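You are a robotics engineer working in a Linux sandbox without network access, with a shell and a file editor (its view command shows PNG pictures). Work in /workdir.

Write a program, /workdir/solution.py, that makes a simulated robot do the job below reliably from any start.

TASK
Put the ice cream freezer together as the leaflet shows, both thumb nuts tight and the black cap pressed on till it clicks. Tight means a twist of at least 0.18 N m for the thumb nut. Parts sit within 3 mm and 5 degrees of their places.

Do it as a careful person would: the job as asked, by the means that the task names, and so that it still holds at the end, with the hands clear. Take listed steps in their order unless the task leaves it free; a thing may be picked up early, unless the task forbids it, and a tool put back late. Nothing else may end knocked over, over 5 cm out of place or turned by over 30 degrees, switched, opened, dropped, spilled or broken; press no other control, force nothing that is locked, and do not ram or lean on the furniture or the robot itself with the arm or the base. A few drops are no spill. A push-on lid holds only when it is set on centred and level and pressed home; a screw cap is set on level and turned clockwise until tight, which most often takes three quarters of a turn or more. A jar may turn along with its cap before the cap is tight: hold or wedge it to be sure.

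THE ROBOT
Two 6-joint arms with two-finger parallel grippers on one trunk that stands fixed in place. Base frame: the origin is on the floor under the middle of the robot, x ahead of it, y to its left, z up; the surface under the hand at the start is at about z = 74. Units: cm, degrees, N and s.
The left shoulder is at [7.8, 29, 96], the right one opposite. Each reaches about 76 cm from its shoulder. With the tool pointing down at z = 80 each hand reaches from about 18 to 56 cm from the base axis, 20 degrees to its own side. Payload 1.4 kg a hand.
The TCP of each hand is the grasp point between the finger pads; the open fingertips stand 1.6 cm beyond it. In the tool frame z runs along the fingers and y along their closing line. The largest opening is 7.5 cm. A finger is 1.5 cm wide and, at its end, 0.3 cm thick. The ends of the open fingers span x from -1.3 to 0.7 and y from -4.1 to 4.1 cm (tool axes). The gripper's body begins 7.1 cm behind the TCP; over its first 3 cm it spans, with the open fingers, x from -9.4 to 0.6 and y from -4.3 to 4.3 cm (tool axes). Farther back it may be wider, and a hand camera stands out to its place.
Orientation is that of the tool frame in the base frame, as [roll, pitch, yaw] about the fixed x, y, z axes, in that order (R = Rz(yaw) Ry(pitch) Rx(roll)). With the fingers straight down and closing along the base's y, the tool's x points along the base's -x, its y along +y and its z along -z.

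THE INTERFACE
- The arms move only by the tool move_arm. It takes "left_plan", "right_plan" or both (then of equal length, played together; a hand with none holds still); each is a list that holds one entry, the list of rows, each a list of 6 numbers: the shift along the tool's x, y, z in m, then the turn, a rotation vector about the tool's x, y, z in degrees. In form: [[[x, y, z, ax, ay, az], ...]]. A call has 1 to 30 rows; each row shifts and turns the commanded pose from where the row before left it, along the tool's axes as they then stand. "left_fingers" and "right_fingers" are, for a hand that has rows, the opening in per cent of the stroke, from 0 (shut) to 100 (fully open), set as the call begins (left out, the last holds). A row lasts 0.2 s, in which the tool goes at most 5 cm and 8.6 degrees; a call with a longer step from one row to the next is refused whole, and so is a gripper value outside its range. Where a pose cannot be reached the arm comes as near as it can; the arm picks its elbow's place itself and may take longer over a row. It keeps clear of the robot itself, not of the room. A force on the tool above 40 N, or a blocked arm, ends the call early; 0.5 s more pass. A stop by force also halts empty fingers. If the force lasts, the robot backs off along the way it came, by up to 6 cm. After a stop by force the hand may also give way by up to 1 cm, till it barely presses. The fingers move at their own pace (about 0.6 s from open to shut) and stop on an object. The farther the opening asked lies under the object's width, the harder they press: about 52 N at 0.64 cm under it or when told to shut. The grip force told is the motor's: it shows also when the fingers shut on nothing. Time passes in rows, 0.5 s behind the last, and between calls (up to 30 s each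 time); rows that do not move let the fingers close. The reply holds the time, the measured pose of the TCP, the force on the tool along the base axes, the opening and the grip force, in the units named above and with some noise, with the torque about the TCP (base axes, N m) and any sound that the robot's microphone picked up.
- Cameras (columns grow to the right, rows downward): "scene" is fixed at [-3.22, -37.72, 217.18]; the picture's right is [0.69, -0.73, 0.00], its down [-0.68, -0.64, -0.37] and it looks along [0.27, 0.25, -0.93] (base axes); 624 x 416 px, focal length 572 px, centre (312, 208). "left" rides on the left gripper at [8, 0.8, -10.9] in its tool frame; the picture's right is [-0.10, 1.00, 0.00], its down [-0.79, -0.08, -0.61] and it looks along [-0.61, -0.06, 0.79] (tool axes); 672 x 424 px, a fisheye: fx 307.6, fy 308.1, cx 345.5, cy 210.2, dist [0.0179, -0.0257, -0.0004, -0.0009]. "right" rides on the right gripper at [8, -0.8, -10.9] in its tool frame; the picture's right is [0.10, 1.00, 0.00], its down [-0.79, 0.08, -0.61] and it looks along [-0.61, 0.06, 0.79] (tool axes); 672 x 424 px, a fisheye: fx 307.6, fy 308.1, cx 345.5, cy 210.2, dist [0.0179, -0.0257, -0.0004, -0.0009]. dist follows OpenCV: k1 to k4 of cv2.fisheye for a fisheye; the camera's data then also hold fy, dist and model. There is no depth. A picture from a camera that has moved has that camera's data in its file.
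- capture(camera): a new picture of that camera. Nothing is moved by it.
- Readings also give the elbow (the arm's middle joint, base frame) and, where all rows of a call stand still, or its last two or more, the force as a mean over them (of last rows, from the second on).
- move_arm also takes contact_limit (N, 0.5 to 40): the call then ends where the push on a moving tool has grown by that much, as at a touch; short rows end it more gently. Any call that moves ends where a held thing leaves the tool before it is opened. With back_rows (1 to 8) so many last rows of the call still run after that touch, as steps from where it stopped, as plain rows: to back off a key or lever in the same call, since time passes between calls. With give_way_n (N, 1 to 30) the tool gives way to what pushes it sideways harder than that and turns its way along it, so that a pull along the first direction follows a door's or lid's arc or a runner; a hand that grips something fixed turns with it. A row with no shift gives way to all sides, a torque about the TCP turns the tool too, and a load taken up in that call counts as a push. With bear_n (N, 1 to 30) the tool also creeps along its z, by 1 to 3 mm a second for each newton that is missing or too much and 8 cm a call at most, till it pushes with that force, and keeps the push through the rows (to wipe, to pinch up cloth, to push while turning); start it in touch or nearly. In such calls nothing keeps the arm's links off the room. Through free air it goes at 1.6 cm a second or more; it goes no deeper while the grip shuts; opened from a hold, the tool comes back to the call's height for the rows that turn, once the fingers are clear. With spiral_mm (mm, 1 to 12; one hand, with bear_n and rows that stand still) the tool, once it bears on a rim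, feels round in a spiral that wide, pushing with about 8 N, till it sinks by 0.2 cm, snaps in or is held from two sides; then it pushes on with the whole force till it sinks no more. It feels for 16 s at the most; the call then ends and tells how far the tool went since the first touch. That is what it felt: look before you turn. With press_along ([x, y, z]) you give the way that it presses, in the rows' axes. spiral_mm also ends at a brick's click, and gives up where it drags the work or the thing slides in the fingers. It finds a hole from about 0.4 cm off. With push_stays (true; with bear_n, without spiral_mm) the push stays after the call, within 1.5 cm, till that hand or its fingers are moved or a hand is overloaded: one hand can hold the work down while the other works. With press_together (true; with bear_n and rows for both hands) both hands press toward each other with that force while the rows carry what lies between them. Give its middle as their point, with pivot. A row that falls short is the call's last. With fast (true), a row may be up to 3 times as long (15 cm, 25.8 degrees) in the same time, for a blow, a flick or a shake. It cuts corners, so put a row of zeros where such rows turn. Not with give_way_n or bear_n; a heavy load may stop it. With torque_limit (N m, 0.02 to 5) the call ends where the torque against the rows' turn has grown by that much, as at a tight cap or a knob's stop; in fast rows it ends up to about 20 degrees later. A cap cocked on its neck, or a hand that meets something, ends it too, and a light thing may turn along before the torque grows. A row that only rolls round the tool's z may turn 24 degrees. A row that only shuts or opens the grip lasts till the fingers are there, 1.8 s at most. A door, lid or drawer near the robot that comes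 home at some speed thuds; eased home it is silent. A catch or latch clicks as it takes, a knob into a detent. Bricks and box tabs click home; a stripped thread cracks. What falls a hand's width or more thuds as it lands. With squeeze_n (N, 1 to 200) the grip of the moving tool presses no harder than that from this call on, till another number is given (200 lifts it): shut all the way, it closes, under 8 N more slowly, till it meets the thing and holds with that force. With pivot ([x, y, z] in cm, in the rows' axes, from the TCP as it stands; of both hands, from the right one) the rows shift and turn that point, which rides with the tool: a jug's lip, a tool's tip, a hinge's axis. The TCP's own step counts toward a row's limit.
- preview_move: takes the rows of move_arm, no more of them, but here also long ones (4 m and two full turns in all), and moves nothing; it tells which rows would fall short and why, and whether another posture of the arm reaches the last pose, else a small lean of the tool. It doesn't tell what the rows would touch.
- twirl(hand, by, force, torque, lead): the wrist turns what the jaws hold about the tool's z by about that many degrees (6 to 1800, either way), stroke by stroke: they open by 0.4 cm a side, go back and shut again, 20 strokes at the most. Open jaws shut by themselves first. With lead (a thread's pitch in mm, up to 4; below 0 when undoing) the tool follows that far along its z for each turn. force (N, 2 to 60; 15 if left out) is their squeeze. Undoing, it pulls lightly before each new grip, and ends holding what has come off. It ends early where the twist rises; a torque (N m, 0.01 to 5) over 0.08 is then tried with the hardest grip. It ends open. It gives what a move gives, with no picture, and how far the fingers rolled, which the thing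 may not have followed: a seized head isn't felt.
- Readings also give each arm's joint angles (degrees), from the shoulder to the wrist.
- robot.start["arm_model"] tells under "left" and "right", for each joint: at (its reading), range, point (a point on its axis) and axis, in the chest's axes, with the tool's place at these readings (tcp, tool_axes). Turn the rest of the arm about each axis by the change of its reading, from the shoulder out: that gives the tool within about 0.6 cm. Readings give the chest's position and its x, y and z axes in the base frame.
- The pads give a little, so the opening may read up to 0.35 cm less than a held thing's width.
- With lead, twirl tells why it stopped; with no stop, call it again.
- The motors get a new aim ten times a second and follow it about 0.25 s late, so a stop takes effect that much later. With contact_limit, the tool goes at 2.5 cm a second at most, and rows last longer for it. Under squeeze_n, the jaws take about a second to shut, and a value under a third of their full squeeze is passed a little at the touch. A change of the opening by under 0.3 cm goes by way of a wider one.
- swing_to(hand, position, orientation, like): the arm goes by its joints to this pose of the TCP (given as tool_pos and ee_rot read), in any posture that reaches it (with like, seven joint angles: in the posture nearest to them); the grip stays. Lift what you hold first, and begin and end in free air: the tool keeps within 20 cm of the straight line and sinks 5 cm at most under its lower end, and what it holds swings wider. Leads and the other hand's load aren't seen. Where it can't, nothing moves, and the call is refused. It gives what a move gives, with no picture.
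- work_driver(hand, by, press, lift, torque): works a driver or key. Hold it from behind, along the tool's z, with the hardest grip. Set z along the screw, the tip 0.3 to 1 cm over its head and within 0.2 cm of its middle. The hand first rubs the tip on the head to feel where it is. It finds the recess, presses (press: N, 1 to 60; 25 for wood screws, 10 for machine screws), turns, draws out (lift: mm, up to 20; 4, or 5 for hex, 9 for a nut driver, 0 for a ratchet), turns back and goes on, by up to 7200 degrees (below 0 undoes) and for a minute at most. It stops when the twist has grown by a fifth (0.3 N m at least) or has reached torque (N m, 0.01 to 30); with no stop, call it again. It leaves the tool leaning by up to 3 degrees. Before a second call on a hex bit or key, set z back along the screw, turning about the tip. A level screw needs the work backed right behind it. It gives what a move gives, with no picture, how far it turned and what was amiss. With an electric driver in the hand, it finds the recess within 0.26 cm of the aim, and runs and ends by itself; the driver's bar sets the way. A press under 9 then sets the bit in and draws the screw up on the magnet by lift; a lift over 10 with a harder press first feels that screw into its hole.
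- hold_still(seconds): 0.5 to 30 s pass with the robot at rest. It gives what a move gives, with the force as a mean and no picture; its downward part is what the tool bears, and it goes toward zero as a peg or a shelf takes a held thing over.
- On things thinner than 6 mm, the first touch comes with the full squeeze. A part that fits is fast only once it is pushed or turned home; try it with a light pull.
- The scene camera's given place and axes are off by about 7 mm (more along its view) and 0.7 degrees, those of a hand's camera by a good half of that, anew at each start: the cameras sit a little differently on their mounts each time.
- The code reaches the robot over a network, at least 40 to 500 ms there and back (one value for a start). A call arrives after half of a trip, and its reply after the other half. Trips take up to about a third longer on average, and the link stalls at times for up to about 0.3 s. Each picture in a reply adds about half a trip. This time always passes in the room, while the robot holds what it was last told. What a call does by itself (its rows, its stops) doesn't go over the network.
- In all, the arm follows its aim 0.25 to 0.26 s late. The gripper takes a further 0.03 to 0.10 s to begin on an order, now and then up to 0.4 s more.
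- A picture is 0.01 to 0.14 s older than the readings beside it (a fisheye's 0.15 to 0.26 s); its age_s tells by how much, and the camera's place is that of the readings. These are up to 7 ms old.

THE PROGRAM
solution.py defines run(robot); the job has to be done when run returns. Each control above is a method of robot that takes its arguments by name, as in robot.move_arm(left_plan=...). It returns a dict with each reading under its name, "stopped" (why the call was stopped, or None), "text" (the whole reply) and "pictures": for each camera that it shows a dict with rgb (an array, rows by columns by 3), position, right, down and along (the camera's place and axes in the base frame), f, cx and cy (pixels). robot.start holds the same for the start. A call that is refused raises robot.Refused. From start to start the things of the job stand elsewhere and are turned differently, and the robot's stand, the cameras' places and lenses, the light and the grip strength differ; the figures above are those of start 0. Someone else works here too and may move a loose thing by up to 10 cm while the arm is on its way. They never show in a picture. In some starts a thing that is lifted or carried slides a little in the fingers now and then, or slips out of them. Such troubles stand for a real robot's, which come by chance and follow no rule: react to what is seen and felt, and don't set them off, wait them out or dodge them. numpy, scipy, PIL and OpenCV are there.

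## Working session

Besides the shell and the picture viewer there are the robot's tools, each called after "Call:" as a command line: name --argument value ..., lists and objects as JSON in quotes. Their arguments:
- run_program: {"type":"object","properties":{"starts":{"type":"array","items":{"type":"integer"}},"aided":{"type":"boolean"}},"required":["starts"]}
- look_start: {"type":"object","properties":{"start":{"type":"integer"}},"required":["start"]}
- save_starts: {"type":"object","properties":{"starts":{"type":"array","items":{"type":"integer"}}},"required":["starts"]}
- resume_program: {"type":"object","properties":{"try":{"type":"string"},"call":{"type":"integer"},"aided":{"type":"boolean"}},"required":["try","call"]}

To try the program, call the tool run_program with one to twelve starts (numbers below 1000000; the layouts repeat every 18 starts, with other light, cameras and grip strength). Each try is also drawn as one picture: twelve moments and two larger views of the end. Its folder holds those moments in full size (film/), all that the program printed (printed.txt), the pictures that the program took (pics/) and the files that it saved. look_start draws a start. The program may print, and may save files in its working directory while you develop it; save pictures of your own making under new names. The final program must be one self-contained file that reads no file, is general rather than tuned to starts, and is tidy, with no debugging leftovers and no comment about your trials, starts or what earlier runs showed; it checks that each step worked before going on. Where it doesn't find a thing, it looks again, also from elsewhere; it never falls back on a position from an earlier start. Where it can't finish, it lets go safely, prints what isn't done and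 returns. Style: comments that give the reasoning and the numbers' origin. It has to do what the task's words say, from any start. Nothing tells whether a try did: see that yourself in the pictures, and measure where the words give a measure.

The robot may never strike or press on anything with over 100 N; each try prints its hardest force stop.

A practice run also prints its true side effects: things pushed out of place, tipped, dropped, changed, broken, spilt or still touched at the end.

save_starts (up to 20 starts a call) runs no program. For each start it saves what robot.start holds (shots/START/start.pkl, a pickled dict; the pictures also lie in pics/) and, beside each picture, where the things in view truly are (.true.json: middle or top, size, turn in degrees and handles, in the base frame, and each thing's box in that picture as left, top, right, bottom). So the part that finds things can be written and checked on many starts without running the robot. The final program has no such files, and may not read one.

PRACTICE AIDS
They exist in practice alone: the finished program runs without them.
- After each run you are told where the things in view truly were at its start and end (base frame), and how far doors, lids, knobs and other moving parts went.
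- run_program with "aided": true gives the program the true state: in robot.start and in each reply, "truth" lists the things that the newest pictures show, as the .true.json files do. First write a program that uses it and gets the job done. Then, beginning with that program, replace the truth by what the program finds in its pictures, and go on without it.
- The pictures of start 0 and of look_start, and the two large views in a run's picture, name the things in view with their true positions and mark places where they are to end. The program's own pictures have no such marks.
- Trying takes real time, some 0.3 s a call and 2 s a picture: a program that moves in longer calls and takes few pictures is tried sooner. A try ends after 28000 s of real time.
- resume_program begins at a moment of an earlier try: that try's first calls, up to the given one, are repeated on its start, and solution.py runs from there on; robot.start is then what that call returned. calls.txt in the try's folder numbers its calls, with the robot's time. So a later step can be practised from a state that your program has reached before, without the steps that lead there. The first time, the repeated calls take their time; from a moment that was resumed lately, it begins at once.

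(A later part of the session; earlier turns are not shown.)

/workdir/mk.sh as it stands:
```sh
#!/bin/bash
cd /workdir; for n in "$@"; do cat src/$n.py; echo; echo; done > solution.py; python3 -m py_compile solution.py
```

View /workdir/runs/024_start1/film.png

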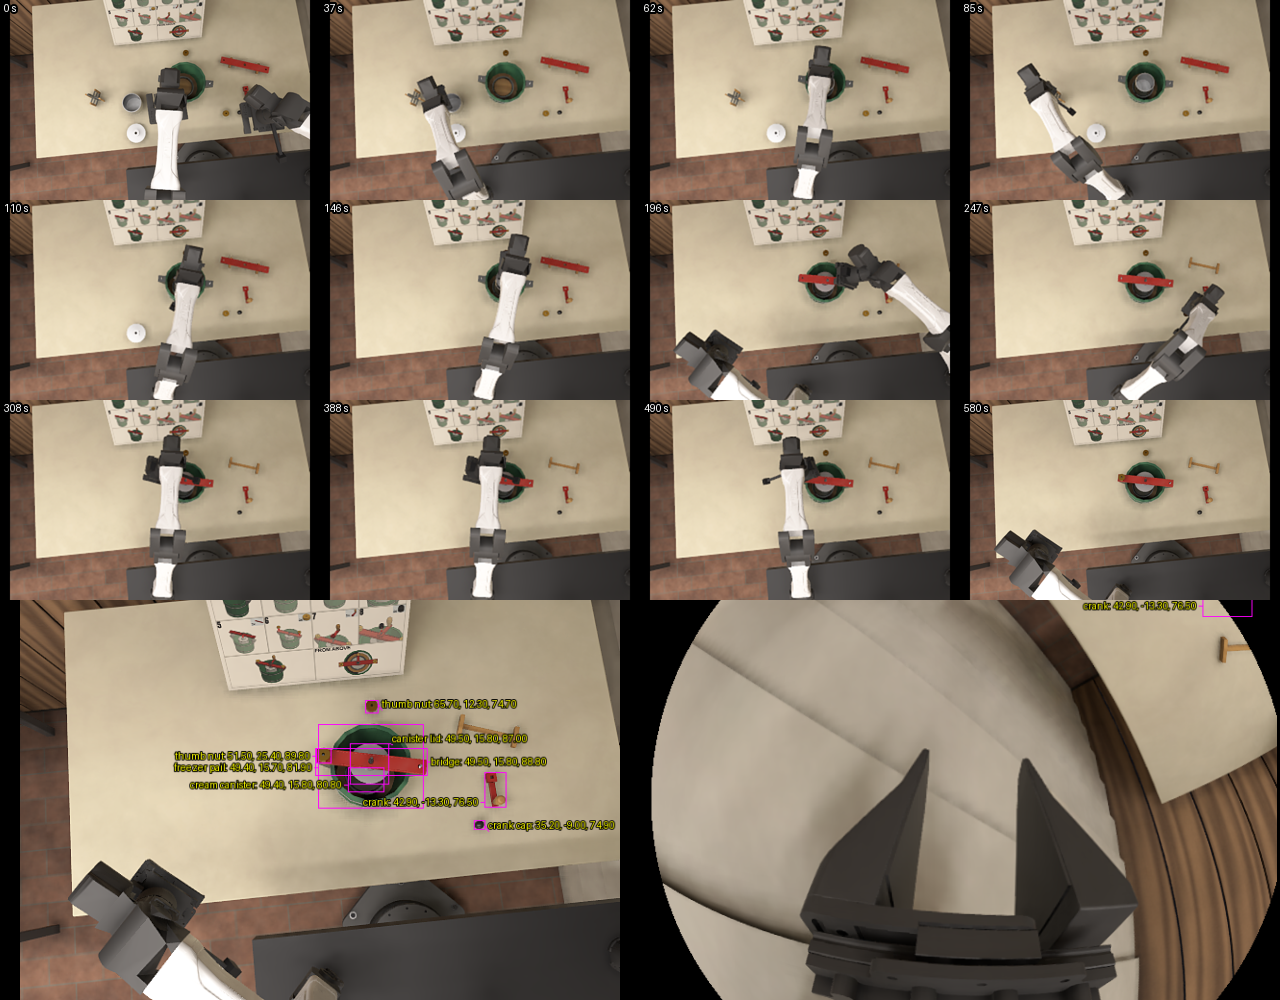

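```bash
cd /workdir && cat b.sh && wc -l src/*.py && cat src/job.py
```

```text
./mk.sh geom vis belief parts search arm kinds find plan job devbase ecommon $1
   245 src/arm.py
    40 src/ba.py
    90 src/belief.py
    67 src/devbase.py
    52 src/e1.py
    47 src/e10.py
    54 src/e2.py
    30 src/e3.py
     9 src/e4.py
    17 src/e5.py
    15 src/e6.py
    12 src/e7.py
    16 src/e8.py
    16 src/e9.py
    37 src/ecommon.py
    22 src/errfit.py
    42 src/exp_base.py
    81 src/find.py
   156 src/geom.py
   504 src/job.py
   101 src/kinds.py
     5 src/m1.py
    50 src/parts.py
   257 src/plan.py
    80 src/search.py
    54 src/shapes0.py
    29 src/shapes1.py
    28 src/shapes2.py
   313 src/vis.py
   191 src/vis0.py
  2660 total
ORDER = ('canister', 'dasher', 'lid', 'bridge', 'nut', 'nut', 'crank', 'cap')
STATIONS = [(35, 32), (38, -14), (58, 36), (60, -14), (64, 12), (28, 8), (45, 58), (45, -40)]  # points that cover the table
PITCH = 0.1  # cm that a nut sinks in a turn
LIGHT = 12  # N: a grip that turns a free nut, but slips before it can strain the thread


class Job(Planner):
    def __init__(self, robot):
        super().__init__(Rig(robot))
        belief = self.rig.belief
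        self.pail, self.steps, self.rest = Part(belief, 'pail'), [Part(belief, name) for name in ORDER], Part(belief, 'rest')
        self.rig.parts = [self.pail, *self.steps, self.rest]

    # Looking

    def begin(self):
        rig, pictures = self.rig, self.rig.robot.start['pictures']
        finder = Finder(rig)
        for arm in rig.arms:
            rig.calibrate(rig.view(arm, pictures))
        for arm in (None, *rig.arms):
            finder.add(rig.view(arm, pictures))
        for arm in rig.arms:
            self.park(arm)
        # Large parts first: they tell where the cameras are, and account for what they hide.
        self.survey(sorted([self.pail, *self.steps], key=lambda p: -p.mesh.radius), finder)
        if self.named('bridge').seen:
            self.rest.put(self.named('bridge'), pose(-Z * 1.2), doubt((0.2, 0.2, 0.02), (0.1, 0.1, 1)))
            self.rest.pass_to(None)
            self.rest.seen = True

    def survey(self, parts, finder=None):
        """Looks for those of the parts that are not known, from more and more places."""
        rig, fresh, finder = self.rig, finder is not None, finder or Finder(self.rig)
        stations = [] if fresh else [np.r_[p.middle()[:2], TABLE + 2] for p in parts if not p.seen for _ in range(2)][:4]
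        near, asked = len(stations), []
        stations += [np.array([x, y, TABLE + 2]) for x, y in STATIONS]
        arms = [None] if fresh else [None, *rig.arms]
        for turn in range(len(stations) + 6):
            for arm in arms:
                finder.add(rig.view(arm))
            for part in parts:
                if not part.seen:
                    finder.find(part, part.kind.rests[:1 if fresh and turn < 6 else None], 24 if turn <= near and not fresh else np.inf,
                                [] if fresh else self.landings(part))
            print('  survey', turn, 'missing', [p.name for p in parts if not p.seen])  # dev
            for view in finder.views[-len(arms):]: note(rig, view, {})  # dev
            if all(part.seen for part in parts):
                return
            hunches = [(score, point) for score, part, point in finder.hunches if not part.seen and all(np.linalg.norm(point - p) > 4 for p in asked)]
            if hunches and len(asked) < 6:
                asked.append(max(hunches, key=lambda h: h[0])[1])
                stations.insert(0, asked[-1])
            if not stations:
                return
            arm, T = self.lookout(stations.pop(0), [view.camera.pose()[:3, 3] for view in finder.views])
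            arms = [None, arm] if arm else []
            if arm:
                self.travel(arm, T, fingers=7.5)

    def landings(self, part):
        """Where a part that was lost over its place may have come down: on that, or caught just above."""
        if not (self.pail.seen and part.kind.gates and self.misfit(part)[0] < 3):
            return []
        seat = min(self.seats(part)[0], key=lambda T: gap(T, part.pose())[1])
        return [shifted(seat, Z * above) for above in (0.3, 1.4)]

    def look(self, arm, *parts):
        """Takes a picture and takes in the pail, the bridge on it and these parts. Tells whether the last of them was seen.
        A loose part that should be in plain view and is not has been moved, and counts as lost."""
        view = self.rig.view(arm)
        landmarks = [self.pail] + [p for p in self.steps if p.home and p.name == 'bridge']
        fits = {part: self.rig.sight(view, part, self.jumps(part)) for part in dict.fromkeys((*landmarks, *parts)) if part.seen}
        note(self.rig, view, fits)  # dev
        for part, fit in fits.items():
            if part.holder is None and not fit.good and fit.support < 0.5 and fit.share > 0.45 and fit.count > 20:
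                part.seen = False
        if not self.pail.seen:
            raise Trouble('the pail is not where it was')
        return bool(parts) and parts[-1].seen and fits[parts[-1]].good

    def jumps(self, part):
        """Covariances of the sudden moves that a part may make. Between the pads it slides and swings
        in their plane; standing, it is pushed over the table; on the pail it shifts or drops within its play."""
        if isinstance(part.holder, Arm):
            axes, sizes = pose(part.grip.point, part.local[:3, :3].T), [doubt((k, 0.1 * k, k), (3 * k, 10 * k, 5 * k)) for k in (0.15, 0.6)]
        elif part.holder:
            axes, sizes = np.eye(4), [doubt((0.1, 0.1, k), (4 * k, 4 * k, 8)) for k in (0.3, 0.8)]
        else:
            axes, sizes = pose(part.mesh.middle, part.local[:3, :3].T), [doubt((0.3, 0.3, 0.02), (0.3, 0.3, 3))]
        return [adjoint(axes) * size @ (adjoint(axes) * size).T for size in sizes]

    def misfit(self, part):
        """How far the part lies beside its place and above it (cm), and by how much it is tilted."""
        T = inv(self.pail.pose()) @ part.pose()
        return np.hypot(T[0, 3] - part.stud, T[1, 3]), T[2, 3] - part.kind.seat, tilt_of(T)

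    # Moving

    def check(self, arm):
        """Makes sure that the last move went through, and that what was held still is."""
        part, halted = self.held(arm), arm.halted
        if halted:
            arm.send([arm.aim] * 3)
        if part and arm.width < max(0.12, part.grip.width - 0.8):
            part.pass_to(None)
            part.seen = False
            raise Trouble('the %s left the fingers' % part.name)
        if halted:
            raise Trouble('the %s arm was stopped: %s' % (arm.side, halted))

    def travel(self, arm, goal, **options):
        self.park(self.rig.other(arm))
        arm.follow(sum(self.route(arm, goal), []), **options)
        self.check(arm)

    def park(self, arm):
        """Swings the arm out to its side, clear of the other's work and of the scene camera's view."""
        goal = arm.chain.forward(np.array([48 * np.sign(arm.chain.base[1]) * arm.chain.axes[0, 2], 0, 85, 80, 90, 0]))
        if gap(arm.pose(), goal)[0] > 6:
            arm.follow(sum(self.route(arm, goal), []))
            self.check(arm)

    def steer(self, arm, T, tolerance, tries=3, **options):
        for _ in range(tries):
            arm.glide(T, pace=1.2, **options)
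            self.check(arm)
            if gap(arm.pose(), T)[0] < tolerance:
                break

    def shift(self, arm, by):
        """Moves the hand straight by so much, or as far as the arm goes."""
        shares = [share for share in np.linspace(1, 0.1, 10) if arm.slack(shifted(arm.pose(), by * share)) > 0]
        if shares:
            arm.glide(shifted(arm.pose(), by * shares[0]), pace=1.2, free=False)
            self.check(arm)

    def pick(self, part, hold):
        arm, grip = hold.arm, hold.grip.moved(inv(part.pose()) @ hold.tool)
        print('PICK', part.name, arm.side, f'cost {hold.cost:.1f} lean {180 - tilt_of(hold.tool):.0f}', hold.tool[:3, 3])  # dev

        def before(far):
            return part.pose() @ grip.tool @ pose(-Z * far)

        # The hand waits with its fingertips over the part's top, for the part may have been moved.
        top = apply(part.pose(), part.mesh.points)[:, 2].max()
        far = np.clip((top + 1.5 - hold.tool[2, 3]) / max(0.5, -hold.tool[2, 2]) + 1.6, 3, 9)
        while far > 1 and (arm.slack(before(far)) < 2 or hand_room(before(far), grip.width + 3, self.obstacles(part)) < 0.6):
            far -= 0.5
        self.park(self.rig.other(arm))
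        arm.follow(self.route(arm, before(far))[0], fingers=min(7.5, grip.width + 3))
        self.check(arm)
        loose = [p for p in self.steps if p.seen and p.holder is None]
        self.look(arm, *loose)
        if not all(p.seen for p in loose):
            raise Trouble('the %s is not where it was' % next(p.name for p in loose if not p.seen))
        self.travel(arm, before(far))
        if not self.look(arm, part):
            part.seen = False
            raise Trouble('the %s is not where it was' % part.name)
        arm.glide(before(1.0), pace=1.2, fingers=grip.width + 2)
        self.check(arm)
        self.look(arm, part)
        if not part.seen:
            raise Trouble('the %s is not where it was' % part.name)
        self.steer(arm, before(0), 0.13)
        show(arm, 'at grip', before(0))  # dev
        arm.jaws(0)
        seated = part.holder is not None
        part.pass_to(arm)
        part.grip = grip
        # The closing jaws centre the part between them.
        part.loosen(doubt((0.1, 0.3, 0.06), (1.5, 1.5, 3)), pose(apply(part.pose(), grip.point), arm.pose()[:3, :3]))
        part.local = shifted(part.local, -Y * apply(part.local, grip.point)[1])
        was = part.local  # dev
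        self.check(arm)
        self.shift(arm, Z * (max(0.5, part.kind.lift() - self.misfit(part)[1]) if seated else 2.5))
        self.look(arm, part)
        show(arm, 'lifted'); print('   in hand moved', p6(inv(was) @ part.local))  # dev

    def release(self, part, arm, holder):
        """Lets go of the part and draws the hand back. Tells whether the part is then seen."""
        arm.ease()
        part.pass_to(holder)
        part.loosen(doubt((0.08, 0.08, 0.15), 1))
        arm.jaws(part.grip.width + 1.2)
        self.shift(arm, unit(0.5 * Z - arm.pose()[:3, 2]) * 3.5)
        return self.look(arm, part)

    def set_down(self, part):
        """Sets the held part down on a free spot of the table."""
        arm, kind = part.holder, part.kind
        grip = part.grip.moved(inv(part.local))
        put = self.relay(part, [Hold(0, arm, grip, None)], self.finishes(part))
        if put is None:
            raise Trouble('there is no room to set the %s down' % part.name)
        goal = put.tool @ part.local
        print('SET DOWN', part.name, p6(goal), f'cost {put.cost:.1f} lean {180 - tilt_of(put.tool):.0f}')  # dev
        self.travel(arm, shifted(put.tool, Z * 2.5))
        self.look(arm, *[p for p in self.steps if p.seen and p.holder is None], part)
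        arm.glide(shifted(goal, Z * 0.8) @ inv(part.local), shifted(goal, -Z * 0.3) @ inv(part.local), pace=0.5, free=False)
        self.check(arm)
        arm.ease()
        middle, T = part.middle(), part.pose()
        rest = min((R @ S for R in kind.rests for S in kind.alike), key=lambda R: np.linalg.norm(R[2, :3] - T[2, :3]) + 0.1 * abs(R[2, 3] - T[2, 3]))
        arm.jaws(grip.width + 2)
        part.put(None, upright([*middle[:2], 0], yaw_of(T @ inv(rest))) @ rest, np.zeros(6))
        part.loosen(doubt((0.4, 0.4, 0.03), (0.2, 0.2, 5) if rest[2, 2] > 0.9 else 4), pose(middle))
        self.shift(arm, -arm.pose()[:3, 2] * 4.5)
        part.seen = self.look(arm, part)

    # Fitting

    def over(self, part, home, guide, height, up):
        """The part's pose, level and turned as at home (pail's axes), up cm over that height on the guide's axis."""
        point = apply(guide.pose(), [*home[:2, 3], height] if guide is self.pail else Z * height)
        return pose(point + Z * up, (self.pail.pose() @ home)[:3, :3])

    def align(self, part, home, guide, height, play):
        """Brings the part in line with the guide, just over that height on it."""
        arm = part.holder
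        for attempt in range(5):
            self.look(arm, guide, part)
            T = self.over(part, home, guide, height, 0.45)
            off = part.pose()[:3, 3] - T[:3, 3]
            print('   gate', guide.name, height, 'off', off, rotvec(part.pose() @ inv(T)), 'F', arm.force)  # dev
            if np.hypot(*off[:2]) < play + 0.02 * attempt and off[2] < max(0.4, 3 * play) or attempt == 4:
                break
            arm.glide(T @ inv(part.local), pace=1.2)
            self.check(arm)

    def sink(self, part, home, within):
        """Lets the part down from its last gate till it is so near its seat. Where it catches, it is
        moved round in a widening circle; the crank is also rocked, to find the square."""
        arm = part.holder
        name, height, _ = part.kind.gates[-1]
        for attempt in range(4):
            T = self.over(part, home, self.named(name), height, 0)
            T[2, 3] = (self.pail.pose() @ home)[2, 3] + within - 0.6
            if attempt:
                T[2, 3] = max(T[2, 3], part.pose()[2, 3] - 0.6)
                rock = Z * 5 * attempt * (part.name == 'crank')
                circle = [turned(shifted(T, heading(720 * t) * 0.15 * attempt * min(1, 2 * t + 0.3)), rock * np.sin(2 * np.pi * t), T[:3, 3]) for t in np.linspace(0, 1, 21)[1:]]
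                arm.glide(*[U @ inv(part.local) for U in circle], pace=0.6, free=False)
                T[2, 3] = (self.pail.pose() @ home)[2, 3] + within - 0.6
            self.descend(arm, T @ inv(part.local))
            self.look(arm, part)
            print('   sunk', attempt, np.array(self.misfit(part)), 'F', arm.force); truth(self.rig, part.name)  # dev
            if self.misfit(part)[1] < within:
                return True
        return False

    def descend(self, arm, T):
        """Goes down to T in short stretches, and no farther where the hand stays behind: the arm is soft,
        so that a centimetre of command beyond a touch presses with some 5 to 10 N."""
        while True:
            drop = arm.pose()[2, 3] - T[2, 3]
            goal = shifted(T, Z * max(0, drop - 1.6))
            arm.glide(goal, pace=0.5, free=False)
            self.check(arm)
            if drop <= 1.6 or arm.pose()[2, 3] - goal[2, 3] > 0.9:
                return

    def fit(self, part, hold):
        """Takes the held part to its place and lets go. The cap is pressed on first, and a nut started."""
        arm, kind = hold.arm, part.kind
        home = inv(self.pail.pose()) @ hold.tool @ part.local
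        self.travel(arm, shifted(hold.tool, Z * kind.lift()))
        self.rig.heard = ''
        for name, height, play in kind.gates:
            self.align(part, home, self.named(name), height, play)
        dump(self, part.name + '_over')  # dev
        # A nut's thread takes 0.6 cm over its seat, and the cap rests on its catch 0.3 cm over.
        down = self.sink(part, home, {'nut': 0.72, 'cap': 0.5}.get(part.name, 0.2))
        if not down and self.misfit(part)[1] > kind.lift() - 1.3:  # not even on its first gate, so it would fall
            raise Trouble('the %s does not go on' % part.name)
        if part.name == 'cap':
            self.press(part)
        if part.name == 'nut':
            self.start(part)
        part.seen = self.release(part, arm, self.pail) or self.inspect(part)
        print('   released', part.name, np.array(self.misfit(part)), part.seen, part.fast); truth(self.rig, part.name)  # dev

    def in_place(self, part, above=0.3):
        """Whether the part sits no higher than that. Once down it is held in line by what it sits on,
        to about 0.1 cm, so the wider bound to the side only allows for the pictures' error."""
        aside, height, tilt = self.misfit(part)
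        # The crank droops by 8 degrees on its square until the cap holds it.
        return part.seen and part.holder is self.pail and aside < 0.5 and -0.4 < height < above and tilt < (12 if part.name == 'crank' else 5)

    def centre(self):
        """The lid and the bridge pull the parts under them into line, mostly out of sight: their holes
        and collars have 0.1 cm of play."""
        for part in self.steps[:4]:
            if part.home:
                part.loosen(doubt((0.15, 0.15, 0.01), (0.5, 0.5, 1)))
                seat = self.pail.pose() @ upright(Z * part.kind.seat, yaw_of(part.local))
                part.expect(self.pail, seat, doubt(0.07, (0.25, 0.25, 90)))

    def inspect(self, part):
        """Looks at a part on the pail from above, from up to two places. Tells whether it is there."""
        eyes = []
        for _ in range(2):
            arm, T = self.lookout(apply(part.pose(), part.mesh.middle + Z * part.mesh.half[2]), eyes)
            if arm:
                self.travel(arm, T, fingers=7.5)
                eyes.append(arm.camera.pose()[:3, 3])
                if self.look(arm, part):
                    return True
        return False

    def press(self, cap):
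        """Presses the held cap harder and harder till it clicks, which takes about 10 N."""
        arm = cap.holder
        for force in (8, 12, 16, 21, 27):
            if not self.clicked():
                T = pose([*apply(self.named('dasher').pose(), Z * 15)[:2], cap.pose()[2, 3] - 0.15], cap.pose()[:3, :3])
                arm.glide(T @ inv(cap.local), push=force, free=False, rest=3)
                print('   press', force, np.array(self.misfit(cap)), 'F', arm.force, self.rig.heard); truth(self.rig, 'cap')  # dev
                if not self.clicked():
                    self.check(arm)
        cap.fast = self.clicked()

    def clicked(self):
        return 'snap' in self.rig.heard or 'click' in self.rig.heard

    # Nuts

    def sweep(self, nut, arm, grip):
        """The widest range of yaws (clockwise end, other end) through which the grip can turn the nut.
        The elbow stays well bent: a stretched arm sags, and would drag the pail along."""
        yaws, obstacles = np.arange(0, 720, 10), self.obstacles(nut, self.named('bridge'))
        tools = np.array([self.pail.pose() @ upright([nut.stud, 0, nut.kind.seat + 0.3], yaw) @ grip.tool for yaw in yaws[:36]])
        q, slack = arm.posture(tools)
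        free = [s > 13 and abs(angle - 90) < 50 and hand_room(T, grip.width + 1, obstacles) > 0.7 for T, s, angle in zip(tools, slack, q[:, 4])] * 2
        runs = [(yaws[i], yaws[i] + 10 * (free[i:] + [False]).index(False) - 10) for i in range(36) if free[i]]
        low, high = max(runs, key=lambda r: r[1] - r[0], default=(0, 0))
        spare = max(0, high - low - 170) / 2
        return low + spare, high - spare

    def on_nut(self, nut, grip, yaw):
        """The tool's pose on the nut, at that yaw about the stud."""
        return self.pail.pose() @ upright([nut.stud, 0, nut.local[2, 3]], yaw) @ grip.tool

    def turn(self, nut, arm, grip, first, last, step=8, **options):
        """Turns the hand about the stud. Gives the yaw that it has got to and the torque that it bears."""
        yaws = np.linspace(first, last, int(abs(last - first) / step) + 2)[1:]
        arm.follow([arm.joints_for(self.on_nut(nut, grip, yaw)) for yaw in yaws], **options)
        yaw = yaw_of(inv(self.pail.pose()) @ arm.pose() @ inv(grip.tool))
        torque = arm.torque + np.cross((arm.pose()[:3, 3] - nut.pose()[:3, 3]) / 100, arm.force)
        return (first + last) / 2 + wrap(yaw - (first + last) / 2), torque[2]

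    def start(self, nut):
        """Gives the nut its first part of a turn before it is let go, where the grip allows that."""
        arm, grip = nut.holder, nut.grip.moved(inv(nut.local))
        low, high = self.sweep(nut, arm, grip)
        yaw = low + (yaw_of(inv(self.pail.pose()) @ nut.pose()) - low) % 360
        print('   start', low, high, yaw)  # dev
        if yaw < high + 25:
            nut.pass_to(self.pail)
            reached = self.turn(nut, arm, grip, yaw, low, free=False, squeeze_n=LIGHT)[0]
            self.turned_by(nut, reached - yaw)

    def turned_by(self, nut, angle):
        nut.local = nut.local @ upright(Z * PITCH * angle / 360, angle)
        nut.loosen(doubt((0.02, 0.02, 0.04), (0.5, 0.5, 8)))

    def screw(self, nut):
        """Runs the nut down its stud stroke by stroke and tightens it, with the hand that has the
        longest stroke for the least lean. Tells whether the thread has taken."""
        sweeps = {(arm, grip): self.sweep(nut, arm, grip) for arm in self.rig.arms for grip in nut.kind.grips if grip.final and grip.lean in range(0, 57, 8)}
        arm, grip = max(sweeps, key=lambda k: min(160, sweeps[k][1] - sweeps[k][0]) - k[1].lean)
        low, high = sweeps[arm, grip]
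        print('SCREW', arm.side, grip.lean, low, high)  # dev
        if high - low < 30:
            raise Trouble('no hand can turn the nut')
        yaw = (low + high) / 2
        self.travel(arm, self.on_nut(nut, grip, yaw) @ pose(-Z * 3), fingers=grip.width + 1.4)
        self.look(arm, nut)
        arm.glide(self.on_nut(nut, grip, yaw), pace=1.2)
        drags, heights, bearing, nut.fast = [], [], False, False
        for _ in range(45):
            self.turn(nut, arm, grip, yaw, high)
            self.check(arm)
            if not self.look(arm, nut) and not self.look(arm, nut) or not self.in_place(nut, 1.0):
                nut.seen = False
                raise Trouble('the nut is not on its stud')
            heights.append(self.misfit(nut)[1])
            print('   stroke', len(heights), np.array(self.misfit(nut)), 'drags', np.array(drags[-3:]), bearing, 'off', arm.pose()[:3, 3] - self.on_nut(nut, grip, high)[:3, 3]); truth(self.rig, 'nut')  # dev
            # Two turns that do not take it down by a quarter of their due show that the thread has not taken.
            back = int(720 / (high - low)) + 1
            if len(heights) > back and heights[-1] > 0.45 and heights[-1 - back] - heights[-1] < 0.05:
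                break
            self.turn(nut, arm, grip, high, high, fingers=0, squeeze_n=LIGHT, rest=5, free=False)
            yaw = high
            if not bearing:
                # Near the bridge a low limit stops the nut gently when it comes to bear.
                yaw, torque = self.turn(nut, arm, grip, high, low, free=False, squeeze_n=LIGHT, **{'torque_limit': 0.12} if heights[-1] < 0.3 else {})
                bearing = bool(arm.halted) and heights[-1] < 0.3
                drags += [torque] * (not arm.halted)
                print('     turned to', f'{yaw:.0f} torque {torque:.2f}', arm.force)  # dev
            if bearing and yaw - low > 30:
                yaw, load = self.tighten(nut, arm, grip, yaw, low, np.median(drags[-5:] or [0.1]))
                bearing = load > 0.1
            self.turned_by(nut, yaw - high)
            arm.ease()
            arm.jaws(grip.width + 1.2)
            if nut.fast:
                break
        self.shift(arm, unit(0.5 * Z - arm.pose()[:3, 2]) * 3.5)
        nut.seen = self.look(arm, nut) or self.inspect(nut)
        return self.misfit(nut)[1] < 0.45

    def tighten(self, nut, arm, grip, yaw, low, drag):
        """Turns on with the full grip in small steps; gives the yaw reached and the last load. On a seated nut
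        the torque grows by 0.013 N m a degree, and its reading is good to 0.05 N m once the joints' drag is
        taken off. So 0.3 N m twice running is well over the 0.18 asked, and 32 easy degrees mean a false alarm."""
        arm.jaws(0)
        aim, loads = yaw, [0]
        while aim > low and not nut.fast and (len(loads) < 5 or max(loads[-2:]) > 0.1):
            step = 4 if loads[-1] > 0.1 else 8
            yaw, torque = self.turn(nut, arm, grip, aim, aim - step, 2, free=False, rest=3)
            aim -= step
            loads.append(torque - drag)
            print('     tighten', f'{aim:.0f} {yaw:.1f} {loads[-1]:.2f}', arm.force); truth(self.rig, 'nut')  # dev
            nut.fast = min(loads[-2:]) > 0.3 or loads[-1] > 0.5
            if not nut.fast:
                self.check(arm)
        return yaw, loads[-1]

    # The whole job

    def choose_stud(self, nut):
        """Of the free studs, the one that the nut gets to more easily."""
        costs = {}
        for nut.stud in {STUD, -STUD} - {p.stud for p in self.steps if p.home}:
            costs[nut.stud] = min((hold.cost for hold in self.finishes(nut).values()), default=np.inf)
        nut.stud = min(costs, key=costs.get)

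    def advance(self, part, patient):
        """Takes the part one stage nearer home, from whatever state things are in. patient: whether a poor
        hold is still to be bettered by setting the part down."""
        if part.name == 'nut' and not part.stud:
            self.choose_stud(part)
        if part.name == 'nut' and self.in_place(part, 1.0) and self.screw(part):
            return
        direct = True
        if not isinstance(part.holder, Arm):
            hold, direct = self.plan(part, patient)
            self.pick(part, hold)
            truth(self.rig, part.name)  # dev
        hold = direct and self.at_seat(part, part.holder, part.grip.moved(inv(part.local)), sure=0.3)
        if hold:
            print('FIT', part.name, f'cost {hold.cost:.1f} lean {180 - tilt_of(hold.tool):.0f}')  # dev
            self.fit(part, hold)
        else:
            self.set_down(part)

    def back_off(self):
        """After a step has failed: a part that is partly on is drawn straight off, and a hand that grips
        something fixed lets go, so that the next move drags nothing along."""
        for arm in self.rig.arms:
            part = self.held(arm)
            if part and part.fast:
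                self.release(part, arm, self.pail)
            elif part and self.misfit(part)[0] < 4:
                self.shift(arm, Z * max(0, part.kind.lift() - self.misfit(part)[1]))
            elif not part and arm.grip > 4:
                arm.ease()
                arm.jaws(arm.width + 1.2)

    def install(self, part):
        """Works on the part till it is home, or gives up. Tells which."""
        for attempt in range(14):
            try:
                if attempt:
                    self.back_off()
                lost = [p for p in (self.pail, *self.steps) if not p.seen and (p in (self.pail, part) or not p.missed)]
                if lost:
                    self.survey(lost)
                for p in lost:
                    p.missed = 0 if p.seen else p.missed + 1
                if part.missed > 2 or self.pail.missed > 2:
                    break
                part.home = self.in_place(part) and (part.fast or part.name not in ('nut', 'cap'))
                if part.home:
                    if part.name in ('lid', 'bridge'):
                        self.centre()
                    break
                if part.seen and self.pail.seen:
                    self.advance(part, attempt < 8)
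            except Trouble as trouble:
                print(trouble)
        dump(self, part.name + str(self.steps.index(part)))  # dev
        return part.home

    def finish(self):
        """Sets down what is still held and takes both arms out of the way."""
        for step in [self.back_off, *(partial(self.set_down, p) for p in self.steps if isinstance(p.holder, Arm)),
                     *(partial(self.park, arm) for arm in self.rig.arms)]:
            try:
                step()
            except Trouble as trouble:
                print(trouble)
```

```bash
cd /workdir && cat src/arm.py src/kinds.py
```

```text
class Trouble(Exception):
    """A step did not work out."""


class Arm:
    """One arm. Its readings come from the motors; the true joint angles differ from them by an
    offset, a sag under the hand's weight, play in the gears and a small wobble, and its foot sits
    a little askew. All of that is estimated."""

    def __init__(self, rig, side):
        self.rig, self.side, belief = rig, side, rig.belief
        start = rig.robot.start
        self.chain = Chain(start['arm_model'][side], np.array(start['chest position']))
        self.foot = Thing(belief, side + ' foot', None, None, pose(self.chain.base), doubt(0.7, (0.9, 0.9, 0)))
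        self.slot = belief.claim(self, np.r_[1.2, 1, 1, 2.5, 2.5, 2.5, np.repeat([0.25, 0.03, WOBBLE], 6)])
        self.errors = np.r_[np.zeros(6), SAG, PLAY, np.zeros(6)]
        self.play, self.q, self.width, self.halted = np.zeros(6), None, None, False
        self.hand = Thing(belief, side + ' hand', None, self)
        self.read(start)
        self.aim, self.bias, self.way = self.reading, np.zeros(6), np.zeros(6)
        self.mount = inv(self.reading) @ View(start['pictures'][side]).pose
        self.camera = Thing(belief, side + ' camera', None, self, self.mount, doubt(0.6, 0.35))

    def read(self, reply):
        side = self.side
        self.reading = pose(reply[side + '_tool_pos'], Rotation.from_euler('xyz', reply[side + '_ee_rot'], degrees=True).as_matrix())
        self.force, self.torque = np.array(reply[side + '_contact_force']), np.array(reply[side + '_ft_torque'])
        self.grip = reply[side + '_gripper_force']
        if self.width != reply[side + '_gripper_width']:
            self.width = reply[side + '_gripper_width']
            self.fingers = Mesh(*finger_pieces(self.width), PALM)
            self.hand.mesh = Mesh(*finger_pieces(self.width), PALM, *WRIST)
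        # The pose is told more finely than the joint angles, so these are worked back from it.
        told, q = np.array(reply[side + '_joint angles'])[self.chain.used], self.chain.inverse(self.reading)
        q = q if np.abs(q - told).max() < 1 else told
        travel = np.zeros(6) if self.q is None else q - self.q
        travel = np.sign(travel) * np.maximum(np.abs(travel) - 0.06, 0)  # less the readings' noise
        self.q, self.play = q, np.clip(self.play - travel / 0.15, -1, 1)
        keep = np.r_[np.ones(18), np.exp(-np.abs(travel) / 0.7)]
        belief = self.rig.belief
        self.errors = self.errors * keep
        belief.P[self.slot] *= keep[:, None]
        belief.P[:, self.slot] *= keep
        belief.loosen(self.slot, np.r_[0.01 * np.sqrt(np.abs(travel)), np.zeros(12), WOBBLE * np.sqrt(1 - keep[18:] ** 2)])
        self.absorb(0)

    def basis(self, q):
        """The joints' errors (degrees) per unit of each unknown."""
        T, points, axes = self.chain.links(q)
        lever = np.sum(axes * np.cross(apply(T, [-3.5, 0, -9.5]) - points, -Z), axis=1)
        return np.hstack([np.eye(6), np.diag(lever / 30), np.diag(self.play), np.eye(6)])

    def absorb(self, change):
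        self.errors = self.errors + change
        B = self.basis(self.q)
        self.skew = self.foot.pose() @ pose(-self.chain.base)
        T, points, axes = self.chain.links(self.q + B @ self.errors)
        self.true = self.skew @ T
        self.screws = adjoint(self.skew) @ np.radians(np.vstack([np.cross(points, axes).T, axes.T])) @ B

    def pose(self):
        return self.true

    def rates(self):
        J = self.foot.rates()
        J[:, self.slot] = self.screws
        return J

    def pose_at(self, q):
        """Where the tool truly is at these readings."""
        return self.skew @ self.chain.forward(q + self.basis(q) @ self.errors)

    def joints_for(self, T):
        """The readings at which the tool is truly at T."""
        q = self.chain.inverse(inv(self.skew) @ T)
        if np.isnan(q).any():
            raise Trouble('a pose lies beyond the %s arm' % self.side)
        return q - self.basis(q - self.errors[:6]) @ self.errors

    def posture(self, T):
        """For one pose or many: the readings there, roughly, and how many degrees they keep from the
        nearest joint limit (below 0: out of reach)."""
        q = np.nan_to_num(self.chain.inverse(inv(self.skew) @ T), nan=-999) - self.errors[:6]
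        # The elbow is straight at 14 degrees; near that the arm cannot be steered outward.
        return q, np.minimum(np.minimum(q - self.chain.low, self.chain.high - q).min(axis=-1), (q[..., 2] - 22) / 2)

    def slack(self, T):
        return self.posture(T)[1]

    def bodies(self):
        """The hand and, as stout blocks, the links: (mesh, pose)."""
        joints = apply(self.skew, self.chain.links(self.q)[1])
        corners = block(*[(-4.3, 4.3)] * 3, 'black')[0]
        links = Mesh(*(solid(np.vstack([a + corners, b + corners]), 'black') for a, b in zip(joints, joints[1:])))
        return [(self.hand.mesh, self.pose()), (links, np.eye(4))]

    def send(self, aims, fingers=None, **options):
        """Plays these commanded poses, a row each, or more where the step is too long for one."""
        if fingers is not None:
            options[self.side + '_fingers'] = float(np.clip(100 * fingers / 7.5, 0, 100))
        poses = [self.aim]
        for T in aims:
            start, (far, angle) = poses[-1], gap(poses[-1], T)
            count = int(max(1, np.ceil(far / 4.8), np.ceil(angle / 8.4)))
            poses += [between(start, T, (i + 1) / count) for i in range(count)]
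        for first in range(0, len(poses) - 1, 30):
            some = poses[first:first + 31]
            rows = [[float(v) for v in (*step[:3, 3] / 100, *rotvec(step))] for step in (inv(A) @ B for A, B in zip(some, some[1:]))]
            reply = self.rig.call('move_arm', **{self.side + '_plan': [rows]}, **options)
            self.halted = reply['stopped'] or next((key for key in reply if 'out of reach' in key), None)
            self.aim = self.reading if self.halted else some[-1]
            if self.halted:
                break

    def follow(self, path, rest=2, free=True, push=0.0, gain=0.6, **options):
        """Takes the joints through these readings. Friction makes each joint trail its command by
        a dead band, so the command leads by that much in the way the joint goes. What is left
        over at the end of a free move (the load, a command that a stop has shifted) is learnt.
        push: the command leads by so much more that the tool presses straight down with this force."""
        aims, last, way = [], self.q, self.way.copy()
        T, points, axes = self.chain.links(path[-1])
        lead = np.degrees(np.sum(axes * np.cross((T[:3, 3] - points) / 100, -Z * push), axis=1) / STIFFNESS)
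        for q in path:
            way, last = np.clip(way + (q - last) / 0.12, -1, 1), q
            aims.append(self.chain.forward(q + self.bias + DEAD_BAND * (np.clip(lead / 0.3, -1, 1) if push else way) + lead))
        self.send(aims + aims[-1:] * rest, **options)
        self.way = way
        if free and not self.halted:
            self.bias = self.bias + gain * np.clip(path[-1] - self.q, -1.5, 1.5) * np.abs(way)

    def ease(self):
        """Stops pressing on anything, so that the hand does not spring away when it lets go."""
        self.way = np.zeros(6)
        self.follow([self.q], free=False)

    def jaws(self, width, squeeze=200):
        self.send([self.aim] * 2, fingers=width, squeeze_n=squeeze)

    def line(self, poses, pace):
        """The readings along straight lines through these true poses, pace cm apart at most."""
        path, last = [], self.pose()
        for T in poses:
            far, angle = gap(last, T)
            count = int(max(1, np.ceil(far / pace), np.ceil(angle / min(6, 2 * pace + 2))))
            path += [self.joints_for(between(last, T, (i + 1) / count)) for i in range(count)]
            last = T
        return path

    def glide(self, *poses, pace=3.0, **options):
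        self.follow(self.line(poses, pace), **options)


DEAD_BAND = np.array([0.14, 0.8, 0.38, 0.32, 0.24, 0.24])  # degrees, from slow sweeps of each joint
STIFFNESS = np.array([80, 80, 80, 14, 10, 10])  # N m per radian, from pressing on the table
# Fitted to camera poses all over the table: degrees per 30 cm of the hand's lever, and half the play.
SAG, PLAY = np.array([0, 0.35, 0, 0.9, 1.1, 0.1]), np.array([0.14, 0.04, 0, 0, 0.06, 0.04])
WOBBLE = 0.08  # degrees that a joint may lie off after a move, beyond what is modelled


class Rig:
    """The robot, with both arms, its cameras and what is known of them."""

    def __init__(self, robot):
        self.robot, self.belief, self.parts, self.tables, self.heard = robot, Belief(), [], {}, ''
        self.left, self.right = self.arms = [Arm(self, 'left'), Arm(self, 'right')]
        self.scene = Thing(self.belief, 'scene camera', None, None, View(robot.start['pictures']['scene']).pose, doubt((0.7, 0.7, 1.5), 0.7))

    def call(self, name, **arguments):
        try:
            reply = getattr(self.robot, name)(**arguments)
        except self.robot.Refused as refusal:
            raise Trouble('the robot refused a move: %s' % refusal)
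        self.heard += str(reply.get('heard', ''))
        for arm in self.arms:
            arm.read(reply)
        return reply

    def other(self, arm):
        return self.arms[arm is self.left]

    def view(self, arm, pictures=None):
        """A picture from the arm's camera or (None) the scene's, with the robot itself masked out."""
        name = arm.side if arm else 'scene'
        view = View((pictures or self.robot.capture(camera=name)['pictures'])[name])
        view.arm, view.camera, view.whole = arm, arm.camera if arm else self.scene, view.free
        C = inv(view.camera.pose())
        bodies = [body for other in self.arms for body in ([(arm.fingers, arm.pose())] if other is arm else other.bodies())]
        view.free = view.free * (cv2.dilate(sum(shadow(view, mesh, C @ T) for mesh, T in bodies), np.ones((7, 7), np.uint8)) == 0)
        if name not in self.tables:
            self.tables[name] = table_colour(view)
        view.table = self.tables[name]
        return view

    def kept(self, view):
        """Lets the view stay of use when the arm has moved on: the filter keeps where its camera was."""
        if view.arm:
            view.camera = Thing(self.belief, 'earlier camera', None, view.camera)
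            view.camera.pass_to(None)
        return view

    def hiders(self, view, thing):
        """What may stand between the camera and the thing, as (mesh, pose in the camera)."""
        C = inv(view.camera.pose())
        middle = apply(C @ thing.pose(), thing.mesh.middle)
        found = []
        for other in self.parts:
            if other is not thing and other.seen:
                U = C @ other.pose()
                m = apply(U, other.mesh.middle)
                along = np.clip(m @ unit(middle), 0, np.linalg.norm(middle))
                if np.linalg.norm(m - along * unit(middle)) < other.mesh.radius + thing.mesh.radius:
                    found.append((other.mesh, U))
        return found

    def sight(self, view, thing, jumps=(), need=0.55):
        """Looks for the thing where it is believed to be, and takes in what the picture shows. jumps:
        covariances of sudden moves that it may have made; one counts if it explains the picture
        clearly better. Gives the fit; its 'good' tells whether the thing was there."""
        camera = view.camera
        H = self.belief.against(thing, camera)
        T, S, others = inv(camera.pose()) @ thing.pose(), self.belief.covariance(H), self.hiders(view, thing)
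        fit, leap = Fit(view, thing.mesh, T, S, others), 0
        for jump in jumps:
            if fit.support > 0.85 and fit.surprise < 3:
                break
            wide = Fit(view, thing.mesh, T, S + jump, others)
            if wide.support > fit.support + 0.06 or (fit.surprise > 4.5 and wide.support > fit.support - 0.02):
                fit, leap = wide, jump
        fit.good, fit.leapt = fit.support >= need and fit.surprise < 6, np.any(leap)
        if fit.good:
            self.belief.P[thing.slot, thing.slot] += leap
            self.belief.settle(H, fit.motion, fit.information)
        return fit

    def calibrate(self, view):
        """The fingers' outline in the camera's own picture tells how it sits on its mount."""
        arm, free = view.arm, view.free
        view.free, view.maps = view.whole.copy(), {}
        view.free[285:] = 0  # lower down the picture shows the palm, which is modelled only roughly
        H = self.belief.against(arm.hand, arm.camera)
        fit = Fit(view, arm.fingers, inv(arm.camera.local), self.belief.covariance(H), rims_only=True)
        if fit.support > 0.5:
            self.belief.settle(H, fit.motion, fit.information)
        view.free, view.maps = free, {}
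        return fit
LEANS = range(-16, 57, 8)


class Grip:
    """A way to pinch a part. point: the middle of what the pads cover, in the part's axes; overlap: how
    far they cover it. The fingers lean from the part's axis by lean, in the way of yaw, and by cant to
    the side. final: whether the part sits surely enough in this grip to be set in its place."""

    def __init__(self, point, width, overlap, yaw, lean, cant, cost, final):
        self.point, self.width, self.final = np.array(point, float), width, final and abs(lean) <= 56
        self.cost, self.lean = cost + (cant / 5) ** 2, lean
        R = rot(heading(yaw) * cant) @ hand_down(yaw, lean)
        # A finger widens to one side, which shifts the middle of a deep overlap.
        middle = R @ [0.1 - 0.25 * overlap * np.cos(np.radians(lean)) ** 2 * (overlap > 1.5), 0, 1.6 - overlap / 2]
        # Leaning fingertips go no deeper than straight ones.
        tips = np.array([(0.655, 0, 1.6), (-0.58, 0, 1.6)]) @ R[2] - middle[2]
        back = min(0, tips.min() + overlap / 2) + max(0, tips.max() - overlap / 2)
        self.tool = pose(self.point - middle - Z * back, R)

    def moved(self, tool):
        """This grip with the tool at another pose on the part."""
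        grip = copy(self)
        grip.tool, grip.point = tool, apply(tool @ inv(self.tool), self.point)
        return grip


def grips(points, width, overlap, yaws=(0,), leans=LEANS, cants=(0,), cost=0.0, final=True):
    return [Grip(point, width, overlap, yaw, lean, cant, cost, final) for point in points for yaw in yaws for lean in leans for cant in cants]


class Kind:
    """A sort of part.

    paint: the colour that it is looked for by. turns: how many yaws of it are alike. downs: its sides,
    other than the bottom, on which it can lie. seat: its height in the pail when home. gates: what it
    meets on its way down and must be in line with, as (part, height on that, play in cm)."""

    def __init__(self, mesh, paint, turns, downs=(), grips=(), seat=0.0, gates=()):
        self.mesh, self.paint, self.turns, self.grips, self.seat, self.gates = mesh, paint, turns, grips, seat, gates
        self.alike = np.array([upright((0, 0, 0), 360 * i / turns) for i in range(turns)])
        self.rests = []
        for down in (-Z, *downs):
            axis = unit(np.cross(down, -Z)) if abs(down[2]) < 1 else Y
            self.rests.append(self.on_table(pose(R=rot(axis * np.degrees(np.arccos(-unit(down)[2]))))))

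    def lift(self):
        """How far over its seat the part is clear of the first gate."""
        guide, height, _ = self.gates[0]
        return KINDS[guide].seat + height + 1.0 - self.seat

    def on_table(self, T):
        """The part turned as at T, touching the table, with its middle over the origin."""
        return shifted(T, np.r_[-apply(T, self.mesh.middle)[:2], TABLE - apply(T, self.mesh.points)[:, 2].min()])

    def yaws(self, rest, step):
        """The different yaws of the part in that rest, so close that none of it moves by over step cm."""
        standing = abs(rest[2, 2]) > 0.9
        period = 360 / self.turns if standing else 360
        count = np.radians(period) * np.linalg.norm(apply(rest, self.mesh.points)[:, :2], axis=1).max() / step
        return np.linspace(0, period, 1 if standing and self.turns >= 12 else int(count) + 1, endpoint=False)


ROUND = 24
KINDS = {
    'pail': Kind(PAIL, 'green', 2),
    'bridge': Kind(BRIDGE, 'red', 2, [], [
        *(g for x in (-4.5, -2.8, 0, 3.4, 4.5) for g in grips([(x, 0, 0.3)], 3.04, 1.2, cants=(0, -7, 7, -14, 14), cost=abs(x) / 4)),
        *(g for x in (-4.5, 0, 4.5) for g in grips([(x, 0, 0.55)], 3.04, 0.66, cants=(0, -7, 7), cost=2 + abs(x) / 4))],
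        EAR, [('dasher', 15.8, 0.12), ('pail', STUD_TOP, 0.07)]),
    # Wider than the jaws open, so it is taken by its wall.
    'canister': Kind(CANISTER, 'tin', ROUND, [X], grips([(0, -3.85, 10.2), (0, 3.85, 10.2)], 0.5, 2.0, leans=range(-56, 57, 4)),
                     FLOOR, [('pail', RIM, 0.8), ('pail', 2.4, 0.08)]),
    'lid': Kind(LID, 'tin', ROUND, [], grips([(0, 0, 1.72)], 3.2, 1.2), FLOOR + 11.2 - 0.6, [('dasher', 15.8, 0.1), ('canister', 11.2, 0.08)]),
    'dasher': Kind(DASHER, 'wood', 4, [X + Y], [
        *grips([(0, 0, 12.4)], 1.0, 2.4, (0, 15, 30, 60, 75)), *grips([(0, 0, 12.4)], 1.0, 2.4, (45,), range(-128, 129, 4))],
        FLOOR + 0.4, [('canister', 11.2, 0.1)]),
    'crank': Kind(CRANK, 'red', 1, [Y, -Y], [
        *grips([(0, 0, 0.72)], 2.2, 1.0, cants=(0, -7, 7)), *grips([(0, 0, 0.72)], 2.2, 1.0, (180,), cants=(0, -7, 7), cost=0.7),
        *grips([(5.79, 0, 3.5)], 2.15, 1.5, (0, 30, 60, 120, 150, 180, 210, 240, 300, 330), cost=1, final=False),
        *grips([(5.79, 0, 3.5)], 2.15, 1.5, (90, 270), range(-136, 137, 4), cost=1, final=False)],
        15.25, [('dasher', 15.8, 0.1), ('dasher', 14.83, 0.06)]),
    'nut': Kind(NUT, 'brass', 12, [heading(15), Z], [
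        *grips([(0, 0, 0.97)], 2.7, 1.05, (15,), range(-112, 113, 4)), *grips([(0, 0, 0.8)], 2.7, 0.85, (15,), range(116, 245, 4))],
        EAR + 0.8, [('pail', STUD_TOP, 0.06)]),
    'cap': Kind(CAP, 'black', ROUND, [X], grips([(0, 0, 0.9)], 1.9, 1.2, leans=range(-136, 137, 4)), 16.45, [('dasher', 15.8, 0.06)]),
    'rest': Kind(REST, 'wood', 2),
}
KINDS['bridge'].rests.insert(0, shifted(KINDS['bridge'].rests[0], Z * 1.2))  # on its wooden rest


class Part(Thing):
    """seen: whether its pose is known. missed: how many searches in a row have not found it. fast: whether
    it has clicked or been turned tight. home: whether its step is done."""

    def __init__(self, belief, name):
        self.kind, self.grip, self.stud, self.missed = KINDS[name], None, 0.0, 0
        self.seen = self.fast = self.home = False
        super().__init__(belief, name, self.kind.mesh)

    def middle(self):
        return apply(self.pose(), self.mesh.middle)
```

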